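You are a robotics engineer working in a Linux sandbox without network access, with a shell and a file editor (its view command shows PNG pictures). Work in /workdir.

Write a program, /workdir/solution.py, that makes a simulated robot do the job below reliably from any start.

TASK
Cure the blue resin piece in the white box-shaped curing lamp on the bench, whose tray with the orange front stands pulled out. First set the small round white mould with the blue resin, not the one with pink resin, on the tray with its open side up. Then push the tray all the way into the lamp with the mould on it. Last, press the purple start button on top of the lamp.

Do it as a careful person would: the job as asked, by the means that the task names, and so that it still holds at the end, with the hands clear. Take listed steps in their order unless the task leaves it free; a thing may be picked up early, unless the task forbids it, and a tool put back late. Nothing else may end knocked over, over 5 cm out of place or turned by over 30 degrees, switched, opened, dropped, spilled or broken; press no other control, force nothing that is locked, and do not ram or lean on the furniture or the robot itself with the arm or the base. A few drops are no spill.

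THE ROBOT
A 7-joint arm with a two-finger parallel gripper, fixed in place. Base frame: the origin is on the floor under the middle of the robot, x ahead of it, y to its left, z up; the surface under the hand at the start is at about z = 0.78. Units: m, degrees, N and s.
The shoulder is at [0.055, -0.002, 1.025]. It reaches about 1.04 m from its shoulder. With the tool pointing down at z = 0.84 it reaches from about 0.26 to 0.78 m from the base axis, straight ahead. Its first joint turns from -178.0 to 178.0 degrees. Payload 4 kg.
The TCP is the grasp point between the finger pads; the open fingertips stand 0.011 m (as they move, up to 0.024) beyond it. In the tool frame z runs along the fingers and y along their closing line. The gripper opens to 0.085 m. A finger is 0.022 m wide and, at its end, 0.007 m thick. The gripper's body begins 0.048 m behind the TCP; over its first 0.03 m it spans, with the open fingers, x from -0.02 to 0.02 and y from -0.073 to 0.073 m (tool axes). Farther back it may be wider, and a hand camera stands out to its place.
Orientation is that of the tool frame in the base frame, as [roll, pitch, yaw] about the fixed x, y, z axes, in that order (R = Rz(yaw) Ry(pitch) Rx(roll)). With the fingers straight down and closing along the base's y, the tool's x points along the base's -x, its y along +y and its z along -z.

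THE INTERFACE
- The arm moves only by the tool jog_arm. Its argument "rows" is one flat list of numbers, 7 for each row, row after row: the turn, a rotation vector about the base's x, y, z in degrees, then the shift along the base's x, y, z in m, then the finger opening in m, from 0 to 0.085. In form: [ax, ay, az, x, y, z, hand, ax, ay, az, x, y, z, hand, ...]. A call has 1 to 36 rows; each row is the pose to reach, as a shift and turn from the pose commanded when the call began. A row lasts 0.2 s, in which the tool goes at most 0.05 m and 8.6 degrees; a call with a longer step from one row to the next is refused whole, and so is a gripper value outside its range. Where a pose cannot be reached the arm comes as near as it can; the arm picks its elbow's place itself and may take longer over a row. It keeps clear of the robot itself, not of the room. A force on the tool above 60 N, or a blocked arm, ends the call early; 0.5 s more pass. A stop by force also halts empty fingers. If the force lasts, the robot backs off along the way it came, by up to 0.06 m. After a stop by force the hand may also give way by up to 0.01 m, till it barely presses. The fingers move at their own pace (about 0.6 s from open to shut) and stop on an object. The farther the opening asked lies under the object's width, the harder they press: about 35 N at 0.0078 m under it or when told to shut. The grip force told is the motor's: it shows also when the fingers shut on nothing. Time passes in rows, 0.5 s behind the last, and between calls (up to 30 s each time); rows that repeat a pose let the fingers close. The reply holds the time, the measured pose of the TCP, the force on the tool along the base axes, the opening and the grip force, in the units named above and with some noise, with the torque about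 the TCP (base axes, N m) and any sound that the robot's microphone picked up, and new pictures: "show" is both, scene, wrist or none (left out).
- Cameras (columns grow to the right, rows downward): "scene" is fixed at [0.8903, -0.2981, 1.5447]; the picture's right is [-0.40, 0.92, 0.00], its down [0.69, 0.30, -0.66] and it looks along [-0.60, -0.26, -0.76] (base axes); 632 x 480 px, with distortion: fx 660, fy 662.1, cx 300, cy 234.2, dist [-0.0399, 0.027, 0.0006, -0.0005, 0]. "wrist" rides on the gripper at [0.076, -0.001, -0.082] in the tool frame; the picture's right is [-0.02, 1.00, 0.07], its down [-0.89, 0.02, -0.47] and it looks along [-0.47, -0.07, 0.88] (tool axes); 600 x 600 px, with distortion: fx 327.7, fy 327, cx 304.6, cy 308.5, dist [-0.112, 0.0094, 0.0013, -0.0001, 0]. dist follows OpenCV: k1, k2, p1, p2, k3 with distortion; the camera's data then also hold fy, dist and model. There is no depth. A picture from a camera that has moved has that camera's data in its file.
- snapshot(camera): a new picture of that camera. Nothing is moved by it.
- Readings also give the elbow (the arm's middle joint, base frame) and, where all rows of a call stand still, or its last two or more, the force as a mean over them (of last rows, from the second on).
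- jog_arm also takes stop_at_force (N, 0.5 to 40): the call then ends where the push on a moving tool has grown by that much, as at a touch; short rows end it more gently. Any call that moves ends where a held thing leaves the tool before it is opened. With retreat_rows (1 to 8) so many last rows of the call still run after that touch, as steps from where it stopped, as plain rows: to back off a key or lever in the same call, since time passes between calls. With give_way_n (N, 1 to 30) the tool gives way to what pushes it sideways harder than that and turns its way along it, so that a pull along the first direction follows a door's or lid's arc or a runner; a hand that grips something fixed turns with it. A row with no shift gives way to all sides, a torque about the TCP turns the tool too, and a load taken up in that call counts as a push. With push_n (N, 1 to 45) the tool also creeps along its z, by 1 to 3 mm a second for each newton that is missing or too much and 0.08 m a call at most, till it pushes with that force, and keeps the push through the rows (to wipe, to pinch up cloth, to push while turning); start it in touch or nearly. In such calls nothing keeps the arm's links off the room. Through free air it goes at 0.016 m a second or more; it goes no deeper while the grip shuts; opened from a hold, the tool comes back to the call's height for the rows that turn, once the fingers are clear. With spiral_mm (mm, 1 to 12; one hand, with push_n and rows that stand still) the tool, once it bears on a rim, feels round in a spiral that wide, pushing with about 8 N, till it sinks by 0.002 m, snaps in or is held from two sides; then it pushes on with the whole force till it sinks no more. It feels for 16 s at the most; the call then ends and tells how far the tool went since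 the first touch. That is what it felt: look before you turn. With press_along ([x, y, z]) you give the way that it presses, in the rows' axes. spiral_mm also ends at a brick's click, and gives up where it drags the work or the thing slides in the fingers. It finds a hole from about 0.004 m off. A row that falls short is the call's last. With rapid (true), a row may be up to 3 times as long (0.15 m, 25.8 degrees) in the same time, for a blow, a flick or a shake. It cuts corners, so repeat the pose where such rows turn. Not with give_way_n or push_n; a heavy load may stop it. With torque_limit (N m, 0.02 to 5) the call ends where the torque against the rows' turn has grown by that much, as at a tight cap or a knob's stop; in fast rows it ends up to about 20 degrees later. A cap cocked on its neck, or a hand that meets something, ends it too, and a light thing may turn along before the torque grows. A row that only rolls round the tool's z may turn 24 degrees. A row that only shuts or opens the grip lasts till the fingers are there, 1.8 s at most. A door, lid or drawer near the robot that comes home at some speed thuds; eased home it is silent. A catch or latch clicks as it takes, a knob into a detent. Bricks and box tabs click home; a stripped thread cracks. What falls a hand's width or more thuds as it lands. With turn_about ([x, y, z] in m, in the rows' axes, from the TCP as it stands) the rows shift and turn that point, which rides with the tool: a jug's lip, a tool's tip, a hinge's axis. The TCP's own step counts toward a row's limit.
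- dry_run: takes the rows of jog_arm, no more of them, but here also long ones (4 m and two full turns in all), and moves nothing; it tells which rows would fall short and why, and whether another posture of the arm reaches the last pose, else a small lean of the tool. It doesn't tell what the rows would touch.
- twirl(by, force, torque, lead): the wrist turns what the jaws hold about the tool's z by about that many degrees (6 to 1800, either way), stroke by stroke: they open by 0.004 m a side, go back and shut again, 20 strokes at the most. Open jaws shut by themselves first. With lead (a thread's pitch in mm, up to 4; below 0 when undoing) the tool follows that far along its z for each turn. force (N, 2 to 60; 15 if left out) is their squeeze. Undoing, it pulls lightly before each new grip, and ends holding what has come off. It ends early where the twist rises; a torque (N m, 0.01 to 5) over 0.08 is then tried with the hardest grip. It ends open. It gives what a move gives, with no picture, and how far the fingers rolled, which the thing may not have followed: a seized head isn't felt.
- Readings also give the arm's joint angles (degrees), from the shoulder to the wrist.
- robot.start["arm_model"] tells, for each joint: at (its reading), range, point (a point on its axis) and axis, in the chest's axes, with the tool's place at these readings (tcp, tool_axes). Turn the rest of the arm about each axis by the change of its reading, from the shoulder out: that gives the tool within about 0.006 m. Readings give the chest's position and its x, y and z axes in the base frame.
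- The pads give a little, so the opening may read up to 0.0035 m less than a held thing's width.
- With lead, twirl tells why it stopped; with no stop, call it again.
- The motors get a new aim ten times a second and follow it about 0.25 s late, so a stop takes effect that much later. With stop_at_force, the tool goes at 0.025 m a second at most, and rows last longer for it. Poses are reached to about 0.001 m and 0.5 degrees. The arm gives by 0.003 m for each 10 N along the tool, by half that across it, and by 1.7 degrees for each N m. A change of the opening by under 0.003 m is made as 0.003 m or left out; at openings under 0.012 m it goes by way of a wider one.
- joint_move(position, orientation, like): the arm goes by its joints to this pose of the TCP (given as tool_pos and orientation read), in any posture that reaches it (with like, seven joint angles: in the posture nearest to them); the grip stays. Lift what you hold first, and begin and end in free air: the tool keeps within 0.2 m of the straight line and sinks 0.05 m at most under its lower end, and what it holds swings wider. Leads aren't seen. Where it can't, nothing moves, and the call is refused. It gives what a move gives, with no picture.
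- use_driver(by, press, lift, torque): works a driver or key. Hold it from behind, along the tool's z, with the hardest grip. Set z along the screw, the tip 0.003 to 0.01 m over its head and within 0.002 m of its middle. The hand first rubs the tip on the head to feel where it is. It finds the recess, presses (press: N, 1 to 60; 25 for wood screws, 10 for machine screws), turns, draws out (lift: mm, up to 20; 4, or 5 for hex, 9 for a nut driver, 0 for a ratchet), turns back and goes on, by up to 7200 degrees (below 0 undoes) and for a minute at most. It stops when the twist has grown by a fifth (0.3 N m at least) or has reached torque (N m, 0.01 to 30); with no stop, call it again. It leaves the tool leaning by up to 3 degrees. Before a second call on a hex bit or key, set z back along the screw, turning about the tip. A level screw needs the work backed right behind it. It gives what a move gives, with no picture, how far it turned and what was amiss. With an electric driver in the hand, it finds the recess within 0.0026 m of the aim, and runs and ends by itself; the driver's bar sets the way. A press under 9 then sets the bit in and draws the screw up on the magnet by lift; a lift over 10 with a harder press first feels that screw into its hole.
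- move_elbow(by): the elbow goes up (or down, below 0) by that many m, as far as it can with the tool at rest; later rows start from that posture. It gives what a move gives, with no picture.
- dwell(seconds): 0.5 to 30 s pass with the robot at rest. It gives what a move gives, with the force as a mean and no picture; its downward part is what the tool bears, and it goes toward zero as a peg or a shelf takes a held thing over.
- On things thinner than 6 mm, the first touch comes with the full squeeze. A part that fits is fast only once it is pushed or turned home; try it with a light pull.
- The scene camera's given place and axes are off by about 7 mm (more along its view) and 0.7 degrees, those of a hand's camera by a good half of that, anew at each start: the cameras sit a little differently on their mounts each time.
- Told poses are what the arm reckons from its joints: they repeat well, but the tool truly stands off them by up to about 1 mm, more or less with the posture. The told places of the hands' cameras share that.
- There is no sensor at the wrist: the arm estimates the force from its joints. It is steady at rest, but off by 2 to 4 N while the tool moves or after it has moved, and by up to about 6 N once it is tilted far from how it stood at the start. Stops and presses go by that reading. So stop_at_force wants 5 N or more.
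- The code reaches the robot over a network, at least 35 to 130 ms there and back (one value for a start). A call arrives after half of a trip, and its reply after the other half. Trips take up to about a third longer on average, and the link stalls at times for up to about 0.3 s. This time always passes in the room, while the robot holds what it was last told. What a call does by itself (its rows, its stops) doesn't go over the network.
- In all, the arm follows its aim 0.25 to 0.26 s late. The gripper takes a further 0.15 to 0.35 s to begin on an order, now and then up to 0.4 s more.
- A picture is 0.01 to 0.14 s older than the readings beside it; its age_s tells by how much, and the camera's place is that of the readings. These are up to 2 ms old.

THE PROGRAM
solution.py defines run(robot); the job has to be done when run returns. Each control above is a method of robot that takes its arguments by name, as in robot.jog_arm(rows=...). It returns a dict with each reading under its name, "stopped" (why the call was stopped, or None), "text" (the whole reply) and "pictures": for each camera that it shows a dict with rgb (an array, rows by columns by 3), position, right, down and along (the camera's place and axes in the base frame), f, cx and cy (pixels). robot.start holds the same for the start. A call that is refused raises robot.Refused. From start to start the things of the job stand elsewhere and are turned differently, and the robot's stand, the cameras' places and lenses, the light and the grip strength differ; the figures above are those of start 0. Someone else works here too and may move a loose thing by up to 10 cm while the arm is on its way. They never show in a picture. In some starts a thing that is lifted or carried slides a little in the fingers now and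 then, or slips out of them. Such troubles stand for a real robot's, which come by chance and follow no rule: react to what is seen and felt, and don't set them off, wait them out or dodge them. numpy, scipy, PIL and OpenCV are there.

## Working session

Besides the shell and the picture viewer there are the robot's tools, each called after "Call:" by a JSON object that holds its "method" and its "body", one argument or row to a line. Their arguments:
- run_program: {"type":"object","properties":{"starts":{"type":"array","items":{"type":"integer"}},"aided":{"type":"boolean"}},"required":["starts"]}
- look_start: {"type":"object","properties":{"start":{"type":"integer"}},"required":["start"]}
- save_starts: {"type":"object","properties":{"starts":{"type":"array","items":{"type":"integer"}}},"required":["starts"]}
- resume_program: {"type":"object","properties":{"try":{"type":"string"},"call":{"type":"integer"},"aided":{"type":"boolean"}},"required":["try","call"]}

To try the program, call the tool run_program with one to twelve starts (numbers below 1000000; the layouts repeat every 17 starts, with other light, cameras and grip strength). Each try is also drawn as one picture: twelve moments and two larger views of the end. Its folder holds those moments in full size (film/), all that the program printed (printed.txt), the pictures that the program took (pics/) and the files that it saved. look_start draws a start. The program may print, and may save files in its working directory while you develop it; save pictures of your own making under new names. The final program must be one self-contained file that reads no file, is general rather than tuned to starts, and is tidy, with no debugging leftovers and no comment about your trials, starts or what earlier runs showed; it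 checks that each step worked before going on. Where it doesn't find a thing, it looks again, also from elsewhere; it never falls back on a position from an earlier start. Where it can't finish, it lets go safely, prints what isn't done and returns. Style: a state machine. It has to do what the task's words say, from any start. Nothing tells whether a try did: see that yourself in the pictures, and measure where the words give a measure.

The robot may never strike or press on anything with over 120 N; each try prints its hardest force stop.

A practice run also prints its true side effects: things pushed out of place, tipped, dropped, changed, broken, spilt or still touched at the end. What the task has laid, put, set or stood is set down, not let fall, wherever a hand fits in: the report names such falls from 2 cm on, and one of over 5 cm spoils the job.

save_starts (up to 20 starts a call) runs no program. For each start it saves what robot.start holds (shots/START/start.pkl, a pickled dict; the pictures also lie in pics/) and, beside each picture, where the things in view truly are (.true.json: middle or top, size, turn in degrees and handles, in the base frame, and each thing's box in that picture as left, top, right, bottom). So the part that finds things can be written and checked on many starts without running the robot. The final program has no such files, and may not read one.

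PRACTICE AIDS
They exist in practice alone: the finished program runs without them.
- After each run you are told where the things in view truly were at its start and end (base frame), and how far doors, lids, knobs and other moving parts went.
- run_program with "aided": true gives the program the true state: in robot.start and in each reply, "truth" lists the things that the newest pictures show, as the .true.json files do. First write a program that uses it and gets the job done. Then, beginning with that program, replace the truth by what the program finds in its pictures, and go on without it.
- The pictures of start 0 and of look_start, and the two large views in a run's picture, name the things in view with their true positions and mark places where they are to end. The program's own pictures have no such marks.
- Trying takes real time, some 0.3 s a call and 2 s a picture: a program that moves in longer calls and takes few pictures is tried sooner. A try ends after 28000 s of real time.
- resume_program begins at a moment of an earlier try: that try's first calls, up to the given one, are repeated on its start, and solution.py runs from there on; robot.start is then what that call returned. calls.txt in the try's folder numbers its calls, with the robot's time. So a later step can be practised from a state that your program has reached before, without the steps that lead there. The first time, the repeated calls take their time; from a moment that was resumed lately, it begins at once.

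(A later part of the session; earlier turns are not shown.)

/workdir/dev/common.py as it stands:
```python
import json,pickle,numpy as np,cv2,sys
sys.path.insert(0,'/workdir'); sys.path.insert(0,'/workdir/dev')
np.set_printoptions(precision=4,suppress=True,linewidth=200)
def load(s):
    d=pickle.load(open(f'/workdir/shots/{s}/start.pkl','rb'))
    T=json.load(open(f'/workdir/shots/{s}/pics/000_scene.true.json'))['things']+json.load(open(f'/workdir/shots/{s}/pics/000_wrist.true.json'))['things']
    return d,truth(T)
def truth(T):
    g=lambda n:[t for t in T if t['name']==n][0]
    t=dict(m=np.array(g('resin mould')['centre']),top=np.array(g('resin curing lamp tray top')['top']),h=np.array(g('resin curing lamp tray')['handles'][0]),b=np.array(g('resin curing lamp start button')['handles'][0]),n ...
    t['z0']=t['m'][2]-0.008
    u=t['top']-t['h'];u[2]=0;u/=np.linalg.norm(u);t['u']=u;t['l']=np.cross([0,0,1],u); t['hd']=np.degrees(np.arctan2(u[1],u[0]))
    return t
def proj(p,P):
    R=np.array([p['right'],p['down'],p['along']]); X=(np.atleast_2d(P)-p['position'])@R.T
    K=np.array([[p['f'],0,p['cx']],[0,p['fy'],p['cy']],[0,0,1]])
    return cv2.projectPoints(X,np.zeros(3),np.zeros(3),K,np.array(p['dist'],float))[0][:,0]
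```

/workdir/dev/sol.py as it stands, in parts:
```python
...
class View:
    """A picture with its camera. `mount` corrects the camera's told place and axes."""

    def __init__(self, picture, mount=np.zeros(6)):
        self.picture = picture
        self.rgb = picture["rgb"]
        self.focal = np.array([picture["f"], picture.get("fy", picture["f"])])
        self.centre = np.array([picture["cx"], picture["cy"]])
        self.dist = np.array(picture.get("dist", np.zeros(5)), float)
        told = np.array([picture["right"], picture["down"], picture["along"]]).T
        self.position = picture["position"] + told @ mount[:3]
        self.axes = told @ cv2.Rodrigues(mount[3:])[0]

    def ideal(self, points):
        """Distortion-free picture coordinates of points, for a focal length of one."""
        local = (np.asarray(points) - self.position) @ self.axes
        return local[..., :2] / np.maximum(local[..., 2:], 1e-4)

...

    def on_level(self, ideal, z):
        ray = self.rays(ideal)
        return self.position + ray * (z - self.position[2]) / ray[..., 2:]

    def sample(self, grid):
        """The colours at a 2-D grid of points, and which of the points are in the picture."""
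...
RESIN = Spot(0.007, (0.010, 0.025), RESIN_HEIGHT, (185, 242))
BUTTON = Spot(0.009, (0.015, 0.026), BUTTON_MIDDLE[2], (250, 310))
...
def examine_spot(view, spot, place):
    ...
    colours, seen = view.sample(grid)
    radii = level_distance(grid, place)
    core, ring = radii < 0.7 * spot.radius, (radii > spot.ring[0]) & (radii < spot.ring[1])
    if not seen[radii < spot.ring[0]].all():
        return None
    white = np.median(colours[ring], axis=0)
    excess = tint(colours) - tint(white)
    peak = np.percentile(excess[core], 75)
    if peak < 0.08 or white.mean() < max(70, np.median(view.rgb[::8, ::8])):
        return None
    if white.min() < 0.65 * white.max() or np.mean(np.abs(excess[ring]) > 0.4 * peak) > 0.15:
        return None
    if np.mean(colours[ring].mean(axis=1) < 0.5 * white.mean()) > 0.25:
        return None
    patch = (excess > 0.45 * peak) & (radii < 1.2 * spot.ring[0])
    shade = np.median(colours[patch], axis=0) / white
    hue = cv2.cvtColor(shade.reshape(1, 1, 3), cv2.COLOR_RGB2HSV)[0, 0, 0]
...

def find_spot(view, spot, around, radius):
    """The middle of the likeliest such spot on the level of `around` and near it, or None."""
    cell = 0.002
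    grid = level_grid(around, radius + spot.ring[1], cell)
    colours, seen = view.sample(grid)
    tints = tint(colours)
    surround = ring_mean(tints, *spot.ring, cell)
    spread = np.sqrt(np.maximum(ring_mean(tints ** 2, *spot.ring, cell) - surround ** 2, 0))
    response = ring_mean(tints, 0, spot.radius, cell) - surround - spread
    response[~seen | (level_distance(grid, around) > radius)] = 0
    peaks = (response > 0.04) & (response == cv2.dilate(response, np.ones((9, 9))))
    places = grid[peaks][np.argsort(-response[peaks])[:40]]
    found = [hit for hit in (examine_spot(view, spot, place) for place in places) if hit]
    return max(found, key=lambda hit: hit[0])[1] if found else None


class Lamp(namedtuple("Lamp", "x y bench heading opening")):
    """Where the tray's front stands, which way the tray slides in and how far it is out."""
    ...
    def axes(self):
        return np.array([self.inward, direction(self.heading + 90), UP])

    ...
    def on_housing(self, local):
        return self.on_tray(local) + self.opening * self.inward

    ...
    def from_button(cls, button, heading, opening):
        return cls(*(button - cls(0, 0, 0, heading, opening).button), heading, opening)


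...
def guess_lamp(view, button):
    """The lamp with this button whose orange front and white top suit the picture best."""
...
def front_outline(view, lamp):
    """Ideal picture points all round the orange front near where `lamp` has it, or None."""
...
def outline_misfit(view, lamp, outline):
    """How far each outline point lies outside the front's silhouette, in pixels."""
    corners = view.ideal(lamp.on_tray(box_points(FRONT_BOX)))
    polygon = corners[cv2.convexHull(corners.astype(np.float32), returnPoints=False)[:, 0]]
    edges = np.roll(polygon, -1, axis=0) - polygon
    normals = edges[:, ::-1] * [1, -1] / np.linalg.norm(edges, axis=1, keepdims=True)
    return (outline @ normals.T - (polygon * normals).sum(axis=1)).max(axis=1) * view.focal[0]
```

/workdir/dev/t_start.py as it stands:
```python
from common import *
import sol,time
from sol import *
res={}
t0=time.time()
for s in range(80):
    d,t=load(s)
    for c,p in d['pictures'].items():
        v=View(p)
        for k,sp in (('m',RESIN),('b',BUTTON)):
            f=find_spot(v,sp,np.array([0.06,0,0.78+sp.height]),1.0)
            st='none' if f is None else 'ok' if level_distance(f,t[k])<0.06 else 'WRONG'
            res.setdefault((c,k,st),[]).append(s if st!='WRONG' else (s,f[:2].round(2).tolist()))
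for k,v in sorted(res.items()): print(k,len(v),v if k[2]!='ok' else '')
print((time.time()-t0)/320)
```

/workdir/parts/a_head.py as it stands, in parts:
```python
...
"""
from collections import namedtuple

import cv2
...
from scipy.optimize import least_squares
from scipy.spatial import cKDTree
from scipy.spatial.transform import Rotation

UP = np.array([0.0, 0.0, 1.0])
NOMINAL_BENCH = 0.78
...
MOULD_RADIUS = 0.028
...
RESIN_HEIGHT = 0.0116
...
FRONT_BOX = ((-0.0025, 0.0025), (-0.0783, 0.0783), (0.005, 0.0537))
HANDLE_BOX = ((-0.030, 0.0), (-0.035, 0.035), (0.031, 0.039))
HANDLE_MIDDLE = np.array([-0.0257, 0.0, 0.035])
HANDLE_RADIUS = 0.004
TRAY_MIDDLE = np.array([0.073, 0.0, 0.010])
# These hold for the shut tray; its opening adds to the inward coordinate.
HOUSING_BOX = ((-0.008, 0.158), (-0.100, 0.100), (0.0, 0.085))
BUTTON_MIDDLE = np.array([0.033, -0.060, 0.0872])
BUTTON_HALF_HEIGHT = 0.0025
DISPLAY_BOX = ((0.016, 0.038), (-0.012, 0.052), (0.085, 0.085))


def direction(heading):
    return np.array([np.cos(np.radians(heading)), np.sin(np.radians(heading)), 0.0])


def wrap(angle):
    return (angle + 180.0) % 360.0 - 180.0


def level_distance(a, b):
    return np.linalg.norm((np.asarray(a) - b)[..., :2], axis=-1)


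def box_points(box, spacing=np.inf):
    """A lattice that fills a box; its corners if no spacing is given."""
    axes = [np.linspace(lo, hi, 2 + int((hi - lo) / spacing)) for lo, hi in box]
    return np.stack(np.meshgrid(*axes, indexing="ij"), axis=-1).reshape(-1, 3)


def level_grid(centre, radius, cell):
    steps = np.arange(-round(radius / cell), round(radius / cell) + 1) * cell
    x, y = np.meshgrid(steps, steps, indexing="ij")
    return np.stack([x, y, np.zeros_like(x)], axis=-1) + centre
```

View /workdir/dev/v.png

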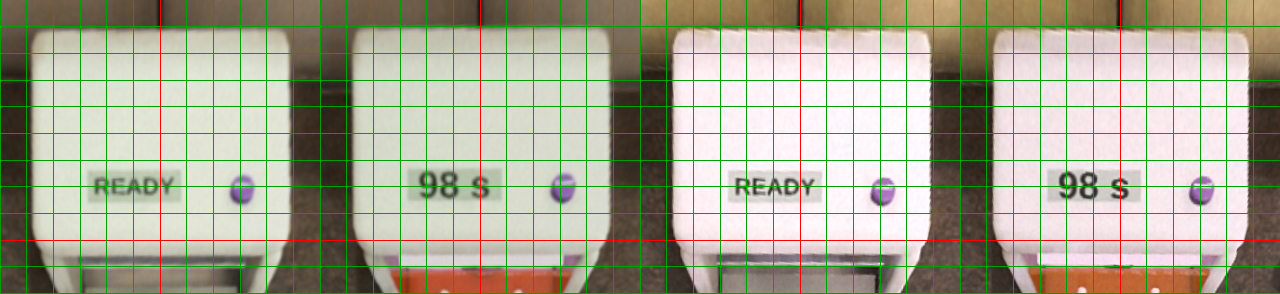

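```bash
cd /workdir; python3 - <<'E'
s=open('parts/a_head.py').read()
s=s.replace("((-0.008, 0.158), (-0.100","((0.003, 0.163), (-0.100").replace("((0.016, 0.038), (-0.012, 0.052), (0.085, 0.085))","((0.025, 0.053), (-0.017, 0.057), (0.085, 0.085))")
s=s.replace('''

def direction(heading)''','''
# The arm.
SHOULDER = np.array([0.06, 0.0, 1.025])
UPPER_ARM, FOREARM, WRIST_TO_TCP = 0.4208, 0.3143, 0.3095

# The hand, in the tool frame: fingertips, finger links, body, base, camera and wrist.
HAND_BOXES = np.array([
    ((-0.011, 0.011), (-0.046, 0.046), (-0.025, 0.016)),
    ((-0.014, 0.014), (-0.062, 0.062), (-0.048, -0.015)),
    ((-0.020, 0.020), (-0.073, 0.073), (-0.078, -0.048)),
    ((-0.040, 0.040), (-0.073, 0.073), (-0.310, -0.078)),
    ((0.040, 0.110), (-0.028, 0.028), (-0.310, -0.068)),
    ((-0.047, 0.080), (-0.047, 0.047), (-0.310, -0.140)),
])
FINGER_HALF_WIDTH = 0.011
OPEN, AROUND_MOULD, GRIP, PUSHER, SHUT = 0.085, 0.075, 0.046, 0.020, 0.0
TIP_LENGTH = {AROUND_MOULD: 0.015, GRIP: 0.021, SHUT: 0.024}


def direction(heading)''')
s=s.replace('''def wrap(angle)''','''def bearing(point):
    """The heading from the shoulder to a point."""
    return np.degrees(np.arctan2(point[1] - SHOULDER[1], point[0] - SHOULDER[0]))


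def wrap(angle)''')
open('parts/a_head.py','w').write(s)

s=open('parts/b_vision.py').read()
s=s.replace('''    """A picture with its camera. `mount` corrects the camera's told place and axes."""

    def __init__(self, picture, mount=np.zeros(6)):
        self.picture = picture
''','''    """A picture with its camera.

    `mount` corrects the camera's told place and axes (a shift and a turn in its own frame);
    `hand` is the pose of the hand that carried it.
    """

    def __init__(self, picture, mount=np.zeros(6), hand=None):
        self.picture, self.hand = picture, hand
''')
s=s.replace("if peak < 0.08 or","if peak < 0.12 or")
s=s.replace('''def find_spot(view, spot, around, radius):
    """The middle of the likeliest such spot on the level of `around` and near it, or None."""
''','''def find_spots(view, spot, around, radius):
    """The middles of such spots on the level of `around` and near it, the clearest first."""
''')
s=s.replace('''    return max(found, key=lambda hit: hit[0])[1] if found else None
''','''    return [middle for score, middle in sorted(found, key=lambda hit: -hit[0]) if score > 1.8]


def find_spot(view, spot, around, radius):
    return next(iter(find_spots(view, spot, around, radius)), None)


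def has_rim(view, resin):
    """Whether a white disc of the mould's size stands out from the bench round this spot."""
    spokes = np.array([direction(angle) for angle in range(0, 360, 10)])
    radii = MOULD_RADIUS * np.array([0.8, 1.5])
    rim, beyond = view.sample(resin + radii[:, None, None] * spokes)[0].mean(axis=-1)
    return np.mean(beyond < 0.8 * rim) > 0.65


def triangulate(sightings):
    """The point nearest to the lines of sight (view, point), and its largest miss."""
    rays = [(point - view.position) / np.linalg.norm(point - view.position)
            for view, point in sightings]
    across = np.array([np.eye(3) - np.outer(ray, ray) for ray in rays])
    offsets = np.einsum("nij,nj->ni", across, [point for _, point in sightings])
    point = np.linalg.solve(across.sum(axis=0), offsets.sum(axis=0))
    return point, np.linalg.norm(across @ point - offsets, axis=1).max()
''')
s=s.replace('''    def on_level(self, ideal, z):
        ray = self.rays(ideal)
        return self.position + ray * (z - self.position[2]) / ray[..., 2:]
''','''    def clear_of_fingers(self, points):
        tip = self.hand.position + self.hand.rotation @ (0.016, 0.0, 0.014)
        normal = np.cross(self.hand.rotation[:, 1], tip - self.position)
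        return (points - self.position) @ normal > 0
''')
s=s.replace('''    """How far each outline point lies outside the front's silhouette, in pixels."""
''','''    """How far each outline point lies outside the front's blurred silhouette, in pixels."""
    blur = 0.85
''').replace('''    return (outline @ normals.T - (polygon * normals).sum(axis=1)).max(axis=1) * view.focal[0]
''','''    beyond = outline @ normals.T - (polygon * normals).sum(axis=1)
    return beyond.max(axis=1) * view.focal[0] - blur
''')
s+='''def fit_lamp(views, lamp, mount, calibrate=False):
    """Fit the lamp to its button and front in hand views, and if asked the camera's mount.

    Returns (lamp, mount), or None where the views don't agree on one lamp.
    """
    for search in (0.04, 0.015):
        marks = []
        for view in views:
            view = View(view.picture, mount)
            button, outline = find_spot(view, BUTTON, lamp.button, search), front_outline(view, lamp)
            marks.append((view.picture, None if button is None else view.ideal(button), outline))
        if sum(button is not None and outline is not None for _, button, outline in marks) < 2:
            return None

        def unpack(x, mount=mount):
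            return Lamp(*x[:5]), x[5:] if calibrate else mount

        def misfits(x):
            trial, trial_mount = unpack(x)
            buttons, outlines = [], []
            for picture, button, outline in marks:
                view = View(picture, trial_mount)
                if button is not None:
                    buttons.append((view.ideal(trial.button) - button) * view.focal)
                if outline is not None:
                    outlines.append(outline_misfit(view, trial, outline))
            return np.array(buttons), np.array(outlines), trial_mount

        def residuals(x):
            buttons, outlines, trial_mount = misfits(x)
            return np.concatenate([buttons.ravel() / 0.35, outlines.ravel() / 1.5,
                                   trial_mount[:3] / 0.004, trial_mount[3:] / 0.006])

        x = np.append(lamp, mount if calibrate else [])
        x = least_squares(residuals, x, x_scale="jac", loss="soft_l1", max_nfev=40).x
        lamp, mount = unpack(x)
    buttons, outlines, _ = misfits(x)
    if np.abs(buttons).max() > 2.5 or np.sort(np.median(np.abs(outlines), axis=1))[1] > 1.2:
        return None
    return lamp, mount


def read_display(view, lamp):
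    """The display's face as a flat grey picture."""
    (near, far), (right, left), (height, _) = DISPLAY_BOX
    x, y = np.meshgrid(np.arange(near, far, 0.0005), np.arange(right, left, 0.0005))
    return view.sample(lamp.on_housing(np.stack([x, y, np.full_like(x, height)], axis=-1)))[0][..., 1]


def same_reading(first, second):
    return cv2.matchTemplate(first, second[6:-6, 6:-6], cv2.TM_CCOEFF_NORMED).max() > 0.93


def standing_things(views, mould, centre, radius):
    """Points that fill what stands on the bench round `centre`, the mould left out.

    Space is free where any of the views shows bare bench through it.
    """
    cell, levels = 0.005, np.arange(0.005, 0.14, 0.01)
    ground = level_grid(centre, radius, cell)
    points = ground[None] + levels[:, None, None, None] * UP
    filled = np.ones(points.shape[:3], bool)
    for view in views:
        colours, seen = view.sample(points.reshape(-1, len(ground), 3))
        seen = seen.reshape(filled.shape) & view.clear_of_fingers(points)
        if seen[0].sum() < 400:
            continue
        logs = np.log(colours.reshape(*filled.shape, 3) + 10)
        shades = logs[0][seen[0]]
        low, high = np.percentile(shades.mean(axis=1), [20, 55])
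        logs -= np.median(shades[(shades.mean(axis=1) >= low) & (shades.mean(axis=1) <= high)], axis=0)
        filled &= ~(seen & (logs.mean(axis=-1) < 0.3) & (np.ptp(logs, axis=-1) < 0.25))
    share_below = np.cumsum(filled, axis=0) / np.arange(1, len(levels) + 1)[:, None, None]
    filled &= (share_below >= 0.7) & (level_distance(ground, mould) > MOULD_RADIUS + 0.006)

    # The floor beyond the bench's edge isn't bare bench either, but nothing stands there.
    _, labels = cv2.connectedComponents(filled.any(axis=0).astype(np.uint8))
    nearest = labels.flat[level_distance(ground, SHOULDER).argmin()]
    if nearest and level_distance(ground, SHOULDER).min() < 0.25:
        filled &= labels != nearest
    return points[filled]


def lamp_points(lamp):
    return np.vstack([lamp.on_tray(box_points(FRONT_BOX, 0.005)),
                      lamp.on_tray(box_points(HANDLE_BOX, 0.005)),
                      lamp.on_housing(box_points(HOUSING_BOX, 0.012))])


'''
open('parts/b_vision.py','w').write(s)
E
cat > parts/c_arm.py <<'E'
# --------------------------------------------------------------------------- moving

class Trouble(Exception):
    """The job can't go on."""


class Pose(namedtuple("Pose", "position heading lean")):
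    @property
    def rotation(self):
        return Rotation.from_euler("xyz", [180, -self.lean, self.heading], degrees=True).as_matrix()

    def shifted(self, shift):
        return self._replace(position=self.position + shift)

    def at_height(self, z):
        return self.shifted((z - self.position[2]) * UP)

    def backed(self, distance):
        """This pose drawn back along the fingers."""
        return self.shifted(-distance * self.rotation[:, 2])

    def toward(self, other, share):
        """The pose part way to another; the hand never turns by way of facing the robot."""
        middle = bearing((self.position + other.position) / 2)
        turn = wrap(other.heading - middle) - wrap(self.heading - middle)
        return Pose(self.position + share * (other.position - self.position),
                    self.heading + share * turn, self.lean + share * (other.lean - self.lean))

    @classmethod
    def placing(cls, tool_point, target, heading, lean):
        """The pose of this attitude that brings a point of the tool frame to a target."""
        pose = cls(np.asarray(target), heading, lean)
        return pose.shifted(-pose.rotation @ tool_point)


def posture(pose):
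    """Joint angles that reach a pose with the elbow up and room to spare, or None."""
    rotation = pose.rotation
    wrist = pose.position - WRIST_TO_TCP * rotation[:, 2]
    out, rise = level_distance(wrist, SHOULDER), wrist[2] - SHOULDER[2]
    span = np.hypot(out, rise)
    if not 0.262 < span < 0.715 or out < 0.16:
        return None
    elbow = np.arccos((span ** 2 - UPPER_ARM ** 2 - FOREARM ** 2) / (2 * UPPER_ARM * FOREARM))
    lift = np.arctan2(out, rise) - np.arcsin(FOREARM * np.sin(elbow) / span)
    forearm = Rotation.from_euler("ZY", [np.radians(bearing(wrist)), lift + elbow]).as_matrix()
    hand = forearm.T @ rotation * [-1, -1, 1]
    bend = np.arccos(np.clip(hand[2, 2], -1, 1))
    roll, spin = -np.arctan2(hand[1, 2], hand[0, 2]), -np.arctan2(hand[2, 1], -hand[2, 0])
    if abs(roll) > np.radians(110):
        roll, bend, spin = roll + np.pi, -bend, spin + np.pi
    angles = wrap(np.append(bearing(wrist), np.degrees([lift, 0, elbow, roll, bend, spin])))
    return angles if (np.abs(angles) < [165, 120, 170, 145, 170, 112, 155]).all() else None


def clearance(pose, points, boxes=HAND_BOXES):
    """A soft minimum of the distances from the hand to points; it falls as more come near."""
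    softness = 0.003
    local = ((points - pose.position) @ pose.rotation)[:, None]
    gaps = np.maximum(np.maximum(boxes[..., 0] - local, local - boxes[..., 1]), 0)
    distances = np.sqrt((gaps ** 2).sum(axis=-1).min(axis=-1))
    return -softness * np.log(np.exp(-distances / softness).sum() + 1e-9)


class Arm:
    """Moves by absolute poses and keeps the newest readings."""

    ROW_TIME, ROW_TURN, MOST_ROWS = 0.2, 7.0, 34

    def __init__(self, robot):
        self.robot, self.reading, self.opening = robot, robot.start, OPEN
        self.pose = self.measured

    @property
    def measured(self):
        _, pitch, yaw = self.reading["orientation"]
        return Pose(np.array(self.reading["tool_pos"]), yaw, -pitch)

    @property
    def holding(self):
        return self.opening == GRIP and GRIP + 0.002 < self.reading["gripper_width"] < 0.064

    def row(self, pose, opening):
        turn = Rotation.from_matrix(pose.rotation @ self.pose.rotation.T).as_rotvec(degrees=True)
        return [*turn.tolist(), *(pose.position - self.pose.position).tolist(), opening]

    def can_follow(self, poses):
        rows = [value for pose in poses for value in self.row(pose, self.opening)]
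        return "every row is in reach" in self.robot.dry_run(rows=rows)["text"]

    def swing(self, goal):
        """Go through free air by the joints, ending with the elbow up."""
        try:
            self.reading = self.robot.joint_move(
                position=goal.position.tolist(), like=posture(goal).tolist(),
                orientation=[180.0, -float(goal.lean), float(wrap(goal.heading))])
        except self.robot.Refused:
            self.move(goal)
        else:
            self.arrive(goal)

    def move(self, goal, opening=None, speed=0.15, touch=None):
        """Go in a straight line. False if a touch of that force or a lost load ended it."""
        self.opening = self.opening if opening is None else opening
        start, loaded = self.pose, self.holding
        goal = start.toward(goal, 1.0)
        shift = goal.position - start.position
        turn = np.hypot(goal.heading - start.heading, goal.lean - start.lean)
        count = int(max(np.linalg.norm(shift) / (speed * self.ROW_TIME), turn / self.ROW_TURN)) + 1
        path = [start.toward(goal, step / count) for step in range(1, count + 1)]
        options = {"stop_at_force": touch} if touch else {}
        for first in range(0, count, self.MOST_ROWS):
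            poses = path[first:first + self.MOST_ROWS]
            rows = [value for pose in poses for value in self.row(pose, self.opening)]
            self.reading = self.robot.jog_arm(rows=rows, **options)
            if self.reading["stopped"]:
                share = (self.measured.position - start.position) @ shift / (shift @ shift + 1e-12)
                self.pose = start.toward(goal, share)
                if not touch and not (loaded and not self.holding):
                    raise Trouble(f"the arm was stopped ({self.reading['stopped']})")
                return False
            self.arrive(poses[-1], 0.03 if touch else 0.008)
        return True

    def arrive(self, goal, tolerance=0.008):
        if np.linalg.norm(self.measured.position - goal.position) > tolerance:
            self.pose = self.measured
            raise Trouble("the arm fell short of a pose")
        self.pose = goal

    def set_fingers(self, opening):
        self.move(self.pose, opening)

    def feel_for(self, expected, beyond=0.012):
        """Lower the hand till it bears on something near `expected`; False if it doesn't.

        The force reading wanders, so an early stop counts only once it has repeated.
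        """
        previous = np.inf
        for _ in range(6):
            if self.move(expected.shifted(-beyond * UP), speed=0.008, touch=7):
                return False
            height = self.pose.position[2]
            if height < expected.position[2] + 0.0015 or previous - height < 0.0008:
                return True
            previous = height
        return False

    def rest(self, seconds=0.5):
        self.reading = self.robot.dwell(seconds=seconds)


E
cat > parts/d_job.py <<'E'
# --------------------------------------------------------------------------- the job

class Job:
    """A state machine: each state is a method that returns the next one, or None at the end."""

    TRAVEL_HEIGHT = 0.19
    MOST_VISITS = 8

    def __init__(self, robot):
        self.robot, self.arm = robot, Arm(robot)
        self.mount = np.zeros(6)
        self.views = [View(robot.start["pictures"]["wrist"], hand=self.arm.pose)]
        self.camera = (self.views[0].position - self.arm.pose.position) @ self.arm.pose.rotation
        self.bench = NOMINAL_BENCH
        self.lamp = self.resin = self.grasp = self.push_end = None
        self.presses = 0
        self.to_do = ["setting the mould on the tray", "pushing the tray in", "starting the lamp"]
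        self.done = 0

    def run(self):
        state, visits = self.find_lamp, Counter()
        try:
            while state:
                visits[state] += 1
                if visits[state] > self.MOST_VISITS:
                    raise Trouble(f"the step {state.__name__} kept failing")
                state = state()
        except (Trouble, self.robot.Refused) as trouble:
            self.let_go()
            print(f"Not done: {', '.join(self.to_do[self.done:]) or 'waiting for the cure'}; {trouble}.")
        else:
            print("Done: the mould is on the tray, the tray is in and the lamp was started.")

    # Looking

    def viewpoint(self, target, heading, lean, distance, side=0.0):
        """The pose in reach and free air nearest to this lean that has a target in clear view."""
        for change in sorted(range(-45, 30, 5), key=abs):
            sight = self.camera + distance * np.array([-0.17, 0.0, 0.985]) + (0, side, 0)
            pose = Pose.placing(sight, target, heading, lean + change)
            pose = pose.at_height(max(pose.position[2], self.bench + self.TRAVEL_HEIGHT))
            if posture(pose) is not None:
                return pose
        return None

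    def look(self):
        self.arm.rest()
        picture = self.robot.snapshot(camera="wrist")["pictures"]["wrist"]
        return View(picture, self.mount, self.arm.measured)

    def look_from(self, *poses):
        """The views from those of the poses that exist."""
        views = []
        for pose in filter(None, poses):
            self.rise()
            self.arm.swing(pose)
            views.append(self.look())
        self.views += views
        return views

    def look_around(self):
        """Views to search in: the scene camera's, the latest of the hand, then new ones."""
        yield View(self.robot.snapshot(camera="scene")["pictures"]["scene"])
        yield from self.views[:-5:-1]
        ahead = bearing(self.lamp.button if self.lamp else self.robot.start["tool_pos"])
        for turn, reach in product((0, -30, 30, -60, 60), (0.42, 0.65)):
            target = np.append((SHOULDER + reach * direction(ahead + turn))[:2], self.bench)
            yield from self.look_from(self.viewpoint(target, ahead + turn, 25, 0.42))

    def rise(self):
        """Bring the empty hand up into free air and open it."""
        height = self.bench + self.TRAVEL_HEIGHT
        if self.arm.pose.position[2] < height - 0.005:
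            self.arm.move(self.arm.pose.backed(
                (height - self.arm.pose.position[2]) / np.cos(np.radians(self.arm.pose.lean))))
        if self.arm.opening != OPEN:
            self.arm.set_fingers(OPEN)

    def lamp_viewpoint(self, turn, lean=50):
        target = self.lamp.on_tray((0.3 * self.lamp.opening + 0.01, 0.0, 0.05))
        return self.viewpoint(target, self.lamp.heading + turn, lean, 0.31)

    def measure_lamp(self, calibrate=False):
        """Fit the lamp anew. Returns the views, of which the last faces it, or None."""
        poses = [self.lamp_viewpoint(0, 20), self.lamp_viewpoint(40)] if calibrate else []
        views = self.look_from(*poses, self.lamp_viewpoint(-40), self.lamp_viewpoint(0))
        fit = fit_lamp(views, self.lamp, self.mount, calibrate)
        if fit is None:
            return None
        self.lamp, self.mount = fit
        self.bench = self.lamp.bench
        self.views = [View(view.picture, self.mount, view.hand) for view in self.views]
        return self.views[-len(views):]

    # Planning

    @property
    def mould(self):
        """The middle of the mould's underside."""
        return self.resin - RESIN_HEIGHT * UP

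    @staticmethod
    def hold(mould, heading, lean):
        """The pose that holds a mould standing at this place, the fingertips just above its foot."""
        depth = 0.010
        tips = FINGER_HALF_WIDTH * np.sin(np.radians(lean)) + 0.002
        along = TIP_LENGTH[GRIP] - (depth - tips) / np.cos(np.radians(lean))
        return Pose.placing((0, 0, along), mould + depth * UP, heading, lean)

    def seat(self):
        """Where the mould is to stand: the tray's middle, kept clear of the housing's edge."""
        inward = min(TRAY_MIDDLE[0], HOUSING_BOX[0][0] + self.lamp.opening - MOULD_RADIUS - 0.018)
        if inward < MOULD_RADIUS + 0.012:
            raise Trouble("the tray isn't out far enough to take the mould")
        return self.lamp.on_tray((inward, *TRAY_MIDDLE[1:]))

    def on_tray(self):
        offset = np.abs(self.lamp.local(self.mould) - TRAY_MIDDLE)
        return offset[:2].max() < 0.022 and offset[2] < 0.005

    def choose_grasp(self, obstacles):
        """The grasp with the most room round the hand, turned as little as that allows."""
        best, best_score = None, -np.inf
        for lean, turn in product((6, 9, 12, 16, 22), range(-140, 141, 7)):
            grasp = self.hold(self.mould, self.lamp.heading + turn, lean)
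            release = self.hold(self.seat(), self.lamp.heading, lean)
            needed = (grasp, self.hover(grasp), release, release.shifted(0.12 * UP))
            if any(posture(pose) is None for pose in needed):
                continue
            score = min(clearance(grasp, obstacles), 0.018) - 4e-5 * abs(turn) - 2e-4 * abs(lean - 12)
            if score > best_score:
                best, best_score = grasp, score
        if best is None:
            raise Trouble("the mould is out of reach")
        return best

    def hover(self, pose):
        return pose.backed(self.TRAVEL_HEIGHT - 0.015)

    def carrying_path(self):
        """From the grasp to just over the tray, no higher than what stands between asks for."""
        lifted = [self.grasp.shifted(0.005 * UP)]
        inward, left, _ = self.lamp.local(self.mould)
        reach = MOULD_RADIUS + 0.012
        if HANDLE_BOX[0][0] - reach < inward < 0 and abs(left) < HANDLE_BOX[1][1] + reach:
            lifted.append(lifted[0].shifted((HANDLE_BOX[0][0] - reach - inward) * self.lamp.inward))
        release = self.hold(self.seat(), self.lamp.heading, self.grasp.lean)
        middle = np.append((self.mould + self.seat())[:2] / 2, self.bench)
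        things = self.beside_lamp(standing_things(
            self.views, self.mould, middle, level_distance(middle, self.mould) + 0.1))
        obstacles = np.vstack([things, self.lamp.on_tray(box_points(FRONT_BOX, 0.01))])
        loaded = np.vstack([HAND_BOXES, [((-0.03, 0.03), (-0.03, 0.03), (0.0, 0.024))]])
        for height in self.bench + np.arange(0.09, 0.18, 0.01):
            first = lifted[-1].backed(height - lifted[-1].position[2]).at_height(height)
            last = release.at_height(height)
            if all(clearance(first.toward(last, share), obstacles, loaded) > 0.004
                   for share in np.linspace(0, 1, 16)):
                break
        return [*lifted, first, last, release.shifted(0.02 * UP)]

    def beside_lamp(self, points):
        """The points that aren't part of the lamp, whose shape is known better."""
        inward, left, _ = self.lamp.local(points).T
        return points[(inward < HANDLE_BOX[0][0] - 0.012) | (np.abs(left) > HOUSING_BOX[1][1] + 0.005)]

    # States

    def find_lamp(self):
        level = np.append(SHOULDER[:2], self.bench + BUTTON.height)
        for view in self.look_around():
            for rough in find_spots(view, BUTTON, level, 1.0)[:2]:
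                heading = bearing(rough)
                target = rough - 0.10 * direction(heading) - 0.04 * UP
                for near in self.look_from(self.viewpoint(target, heading, 42, 0.38)):
                    button = find_spot(near, BUTTON, rough, 0.15)
                    lamp = None if button is None else guess_lamp(near, button)
                    if lamp:
                        self.lamp = lamp
                        return self.survey_lamp
        raise Trouble("the lamp wasn't found")

    def survey_lamp(self):
        if not self.measure_lamp(calibrate=True):
            return self.find_lamp
        return self.push_tray if self.done else self.find_mould

    def find_mould(self):
        level = np.append(SHOULDER[:2], self.bench + RESIN.height)
        over_tray = self.lamp.on_tray(TRAY_MIDDLE) + RESIN.height * UP
        for view in self.look_around():
            spots = [spot for spot in find_spots(view, RESIN, level, 0.9) if has_rim(view, spot)]
            for rough in spots[:2] + find_spots(view, RESIN, over_tray, 0.08):
                for near in self.look_from(self.viewpoint(rough, bearing(rough), 30, 0.33)):
                    self.resin = find_spot(near, RESIN, rough, 0.13)
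                    if self.resin is not None:
                        return self.survey_mould
        raise Trouble("the mould with the blue resin wasn't found open side up")

    def survey_mould(self):
        heading = bearing(self.resin)
        views = self.look_from(*(self.viewpoint(self.resin, heading, lean, 0.29, side)
                                 for lean, side in ((14, 0.15), (42, 0.0), (14, -0.15))))
        sightings = [(view, find_spot(view, RESIN, self.resin, 0.025)) for view in views]
        sightings = [(view, spot) for view, spot in sightings if spot is not None]
        if len(sightings) < 2:
            return self.find_mould
        self.resin, miss = triangulate(sightings)
        if miss > 0.003 or not -0.006 < self.mould[2] - self.bench < 0.05:
            return self.find_mould
        if self.on_tray():
            return self.check_mould
        things = standing_things(views, self.mould, np.append(self.mould[:2], self.bench), 0.14)
        obstacles = np.vstack([self.beside_lamp(things), lamp_points(self.lamp)])
        self.grasp = self.choose_grasp(obstacles[level_distance(obstacles, self.mould) < 0.14])
        return self.reach_mould

    def mould_stayed(self):
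        resin = find_spot(self.look(), RESIN, self.resin, 0.02)
        return resin is not None and level_distance(resin, self.resin) < 0.005

    def reach_mould(self):
        self.arm.swing(self.hover(self.grasp))
        self.path = self.carrying_path()
        if not self.arm.can_follow([self.grasp, *self.path]):
            raise Trouble("the arm can't carry the mould to the tray")
        self.arm.move(self.grasp.backed(0.025), AROUND_MOULD, speed=0.10)
        if not self.mould_stayed():
            return self.find_mould
        return self.grip_mould

    def grip_mould(self):
        """Touch what the mould stands on, then leave room for the fingers, which lengthen as they close."""
        room = TIP_LENGTH[GRIP] - TIP_LENGTH[AROUND_MOULD] + 0.002
        self.arm.move(self.grasp, speed=0.025, touch=10)
        touched = self.arm.feel_for(self.grasp.shifted(-room * UP))
        error = self.arm.pose.position[2] + room - self.grasp.position[2]
        if not touched or abs(error) > 0.007:
            return self.find_mould
        self.arm.move(self.grasp.shifted(error * UP))
        if not self.mould_stayed():
            return self.find_mould
        self.arm.set_fingers(GRIP)
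        if not self.arm.holding:
            return self.recover
        self.path = [pose.shifted(error * UP) for pose in self.path]
        return self.carry_mould

    def carry_mould(self):
        for pose in self.path:
            short = np.linalg.norm(pose.position - self.arm.pose.position) < 0.04
            self.arm.move(pose, speed=0.03 if short else 0.08)
            if not self.arm.holding:
                return self.recover
        return self.set_down

    def recover(self):
        """The fingers are empty: open them, and let a dropped mould come to rest."""
        self.arm.set_fingers(AROUND_MOULD)
        self.rise()
        self.arm.rest(2.0)
        self.views.append(self.look())
        return self.find_mould

    def set_down(self):
        release = self.path[-1].shifted(-0.02 * UP)
        if not self.arm.feel_for(release, beyond=0.006):
            raise Trouble("the tray wasn't felt under the mould")
        self.arm.set_fingers(AROUND_MOULD)
        self.resin = self.seat() + RESIN_HEIGHT * UP
        return self.check_mould

    def check_mould(self):
        views = self.measure_lamp()
        if not views:
            return self.find_lamp
        views += self.look_from(self.lamp_viewpoint(0, 30))
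        sightings = [(view, find_spot(view, RESIN, self.resin, 0.05)) for view in views]
        sightings = [(view, spot) for view, spot in sightings if spot is not None]
        if len(sightings) < 2:
            return self.find_mould
        self.resin, _ = triangulate(sightings)
        if not self.on_tray():
            return self.survey_mould
        self.done = 1
        return self.push_tray

    def push_tray(self):
        """Ease the tray home. The lamp slides on the bench too lightly for the stop to be felt."""
        lamp = self.lamp
        contact = Pose.placing((FINGER_HALF_WIDTH + HANDLE_RADIUS, 0.0, 0.010),
                               lamp.on_tray(HANDLE_MIDDLE), lamp.heading, 18)
        home = contact.shifted(lamp.opening * lamp.inward)
        ready = contact.shifted(-0.012 * lamp.inward)
        self.arm.move(ready.backed(0.13), PUSHER)
        self.arm.move(ready, speed=0.08)
        if lamp.opening > 0.01:
            self.arm.move(home.shifted(-0.008 * lamp.inward), speed=0.025, touch=40)
        self.arm.move(home.shifted((0.003 + 0.002 * self.pushes) * lamp.inward), speed=0.005, touch=40)
        self.pushes += 1
        self.arm.move(self.arm.pose.shifted(-0.015 * lamp.inward), speed=0.05)
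        self.lamp = Lamp.from_button(lamp.button, lamp.heading, 0.0)
        return self.check_tray

    def check_tray(self):
        views = self.measure_lamp()
        if not views:
            return self.find_lamp
        if self.lamp.opening > 0.0015:
            return self.push_tray
        self.idle_display = read_display(views[-1], self.lamp)
        self.done = 2
        return self.press_start

    def press_start(self):
        depth, force = ((0.008, 20), (0.014, 30), (0.022, 40))[min(self.presses, 2)]
        top = self.lamp.button + BUTTON_HALF_HEIGHT * UP
        edge = (-FINGER_HALF_WIDTH, 0.0, TIP_LENGTH[SHUT])
        poses = (Pose.placing(edge, top, bearing(top), lean) for lean in range(20, 61, 4))
        contact = next((pose for pose in poses if posture(pose.shifted(0.04 * UP)) is not None), None)
        if contact is None:
            raise Trouble("the start button is out of reach")
        above = contact.shifted(0.03 * UP)
        self.arm.move(above.backed(0.06), SHUT)
        self.arm.move(above)
        self.arm.move(contact.shifted(0.006 * UP), speed=0.04)
        self.arm.move(contact.shifted(-depth * UP), speed=0.006, touch=force)
        self.presses += 1
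        self.arm.move(above, speed=0.05)
        return self.check_start

    def check_start(self):
        view, = self.look_from(self.lamp_viewpoint(0))
        if same_reading(self.idle_display, read_display(view, self.lamp)):
            return self.check_tray
        self.done = 3
        return self.wait_for_cure

    def wait_for_cure(self):
        """Stand clear till the display has stopped counting down."""
        shown = read_display(self.views[-1], self.lamp)
        for _ in range(20):
            self.arm.rest(8.0)
            before, shown = shown, read_display(self.look(), self.lamp)
            if same_reading(before, shown):
                return None
        raise Trouble("the lamp is still running")

    def let_go(self):
        """Set a held mould down where it came from, and take the hand clear."""
        try:
            if self.arm.holding:
                height = max(self.arm.pose.position[2], self.path[-2].position[2])
                self.arm.move(self.arm.pose.at_height(height), speed=0.08)
                for pose in self.path[-3::-1]:
                    self.arm.move(pose, speed=0.08)
                self.arm.feel_for(self.grasp)
            if self.arm.opening == GRIP:
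                self.arm.set_fingers(AROUND_MOULD)
            self.rise()
        except (Trouble, self.robot.Refused) as trouble:
            print(f"The hand couldn't be taken clear: {trouble}.")


def run(robot):
    Job(robot).run()
E
python3 - <<'E'
s=open('/workdir/parts/a_head.py').read()
s=s.replace("from collections import namedtuple\n","from collections import Counter, namedtuple\nfrom itertools import product\n").replace("from scipy.spatial import cKDTree\n","")
open('/workdir/parts/a_head.py','w').write(s)
s=open('/workdir/parts/d_job.py').read()
s=s.replace("self.lamp = self.resin = self.grasp = self.push_end = None\n        self.presses = 0","self.lamp = self.resin = self.grasp = self.path = self.idle_display = None\n        self.pushes = self.presses = 0")
open('/workdir/parts/d_job.py','w').write(s)
E
cat parts/*.py > dev/sol.py; rm -r parts
cat > dev/debug_tail.py <<'E'


# ---- development instrumentation
import pickle as _pk, functools as _ft, time as _tm
_LOG=[]; _OUT=[]
def _say(*a): _OUT.append(' '.join(str(np.round(x,4).tolist()) if isinstance(x,(np.ndarray,float,Lamp)) else str(x) for x in a))
class _Spy:
    def __init__(s,r): s._r=r; s.start=r.start; s.Refused=r.Refused; s.state='start'
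    def __getattr__(s,n):
        f=getattr(s._r,n)
        def g(**k):
            try: r=f(**k)
            except s.Refused as e: _say('   REFUSED',n,str(e)[:200]); raise
            if n=='dry_run': _say('   dry',r['text'][:300])
            elif 'tool_pos' in r and n!='dwell':
                _say('  ',n[:5],r['time'],r['tool_pos'],'F',r['force'],'w',r['gripper_width'],r['grasp_force'],np.round(r['joint angles']).astype(int).tolist(),(r['stopped'] or '')[:70],r.get('heard',''),'SHORT' if 'out of reach' in r['text'] else '')
            if n=='snapshot' and k['camera']=='scene': _LOG.append((s.state,'scene',r['pictures']['scene'],None,None))
            return r
        return g
def _wrap(n):
    f=getattr(Job,n)
    @_ft.wraps(f)
    def g(self):
        self.robot.state=n; _say('STATE',n); t=_tm.process_time(); _STATES.append(n)
        r=f(self)
        if n in('survey_lamp','check_mould','check_tray'): _say('  lamp',self.lamp,'button',self.lamp.button,'mount',self.mount)
        if n in('survey_mould','check_mould') and self.resin is not None: _say('  mould',self.mould,'grasp',self.grasp and (round(self.grasp.heading),self.grasp.lean))
        if n=='reach_mould': _say('  carry height',self.path[-2].position[2]-self.bench)
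        _LOG.append((n,'state',dict(lamp=self.lamp and tuple(self.lamp),resin=self.resin,grasp=self.grasp and tuple(self.grasp),path=self.path and [tuple(p) for p in self.path],cpu=_tm.process_time()-t),self.mount,None))
        return r
    setattr(Job,n,g)
_STATES=[]
for _n in 'find_lamp survey_lamp find_mould survey_mould reach_mould grip_mould carry_mould recover set_down check_mould push_tray check_tray press_start check_start wait_for_cure'.split(): _wrap(_n)
_look=Job.look
def _look2(self):
    v=_look(self); _LOG.append((self.robot.state,'wrist',v.picture,self.mount,tuple(v.hand))); return v
Job.look=_look2
def run(robot):
    try: Job(_Spy(robot)).run()
    finally:
        normal='find_lamp survey_lamp find_mould survey_mould reach_mould grip_mould carry_mould set_down check_mould push_tray check_tray press_start check_start wait_for_cure'
        if ' '.join(_STATES)!=normal: print(' '.join(_STATES))
        open('out.txt','w').write('\n'.join(_OUT)+'\n')
        _pk.dump([(a,b,{**c,'rgb':cv2.imencode('.png',c['rgb'])[1]} if b!='state' else c,d,e) for a,b,c,d,e in _LOG],open('log.pkl','wb'))
E
cat > dev/build.sh <<'E'
cd /workdir; cat dev/sol.py dev/debug_tail.py > solution.py
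E
sh dev/build.sh; cd dev; python3 t_start.py | cut -c1-200; cat > t4.py <<'E'
from common import *
from sol import *
import time
for s in range(17):
    d,t=load(s)
    class R: start=d
    j=Job(R); j.lamp=Lamp.from_button(t['b']-[0,0,0.0028],t['hd'],t['now']); j.bench=t['z0']; j.resin=t['m']+[0,0,0.0036]
    t0=time.time(); ob=lamp_points(j.lamp)
    try: g=j.choose_grasp(ob[level_distance(ob,j.mould)<0.14]); g=(round(g.heading-t['hd']),g.lean)
    except Trouble as e: g=e
    vs=[j.viewpoint(j.resin,bearing(j.resin),l,0.29,sd) for l,sd in((14,.15),(42,0),(14,-.15))]
    print(s,g,[v and v.lean for v in vs],[j.lamp_viewpoint(*a).lean for a in((0,20),(40,),(-40,),(0,),(0,30))],round(time.time()-t0,2))
E
python3 t4.py
```

```text
('scene', 'b', 'ok') 80 
('scene', 'm', 'WRONG') 2 [(4, [0.89, 0.07]), (47, [0.96, 0.07])]
('scene', 'm', 'ok') 78 
('wrist', 'b', 'none') 50 [0, 3, 4, 5, 7, 8, 9, 10, 11, 12, 13, 14, 18, 24, 25, 26, 27, 28, 29, 31, 32, 33, 34, 35, 37, 40, 41, 42, 43, 45, 46, 47, 50, 51, 52, 53, 54, 56, 58, 62, 63, 64, 68, 70, 71, 
('wrist', 'b', 'ok') 30 
('wrist', 'm', 'WRONG') 8 [(6, [0.93, -0.0]), (7, [0.97, -0.01]), (14, [0.95, 0.18]), (28, [0.95, 0.07]), (37, [0.92, 0.02]), (58, [0.97, -0.01]), (70, [0.88, 0.05]), (75, [0.97, -0.01])]
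('wrist', 'm', 'none') 7 [13, 22, 40, 45, 55, 57, 63]
('wrist', 'm', 'ok') 65 
0.16039491221308708
0 (-7, 22) [14, 42, 14] [20, 50, 50, 50, 30] 0.07
1 (0, 12) [14, 22, 14] [20, 50, 50, 50, 30] 0.05
2 (0, 12) [14, 32, 14] [20, 50, 50, 50, 30] 0.06
3 (0, 12) [14, 37, 14] [20, 50, 50, 50, 30] 0.08
4 (-70, 12) [14, 7, 14] [20, 50, 50, 50, 30] 0.03
5 (0, 12) [14, 17, 14] [20, 50, 50, 50, 30] 0.04
6 (0, 12) [14, 17, 14] [20, 50, 50, 50, 30] 0.04
7 (0, 16) [14, 32, 14] [20, 50, 50, 50, 30] 0.04
8 (0, 12) [14, 22, 14] [20, 50, 50, 50, 30] 0.05
9 (0, 12) [14, 12, 14] [20, 50, 50, 50, 30] 0.04
10 (0, 16) [14, 42, 14] [20, 50, 50, 50, 30] 0.05
11 (0, 12) [14, 42, 14] [20, 50, 50, 50, 30] 0.04
12 (0, 12) [14, 27, 14] [20, 50, 50, 50, 30] 0.04
13 (14, 12) [14, 12, 14] [20, 50, 50, 50, 30] 0.04
14 (63, 12) [14, 7, 14] [20, 50, 50, 50, 30] 0.03
15 (0, 16) [14, 37, 14] [20, 50, 50, 50, 30] 0.04
16 (0, 12) [14, 17, 14] [20, 50, 50, 50, 30] 0.05
```

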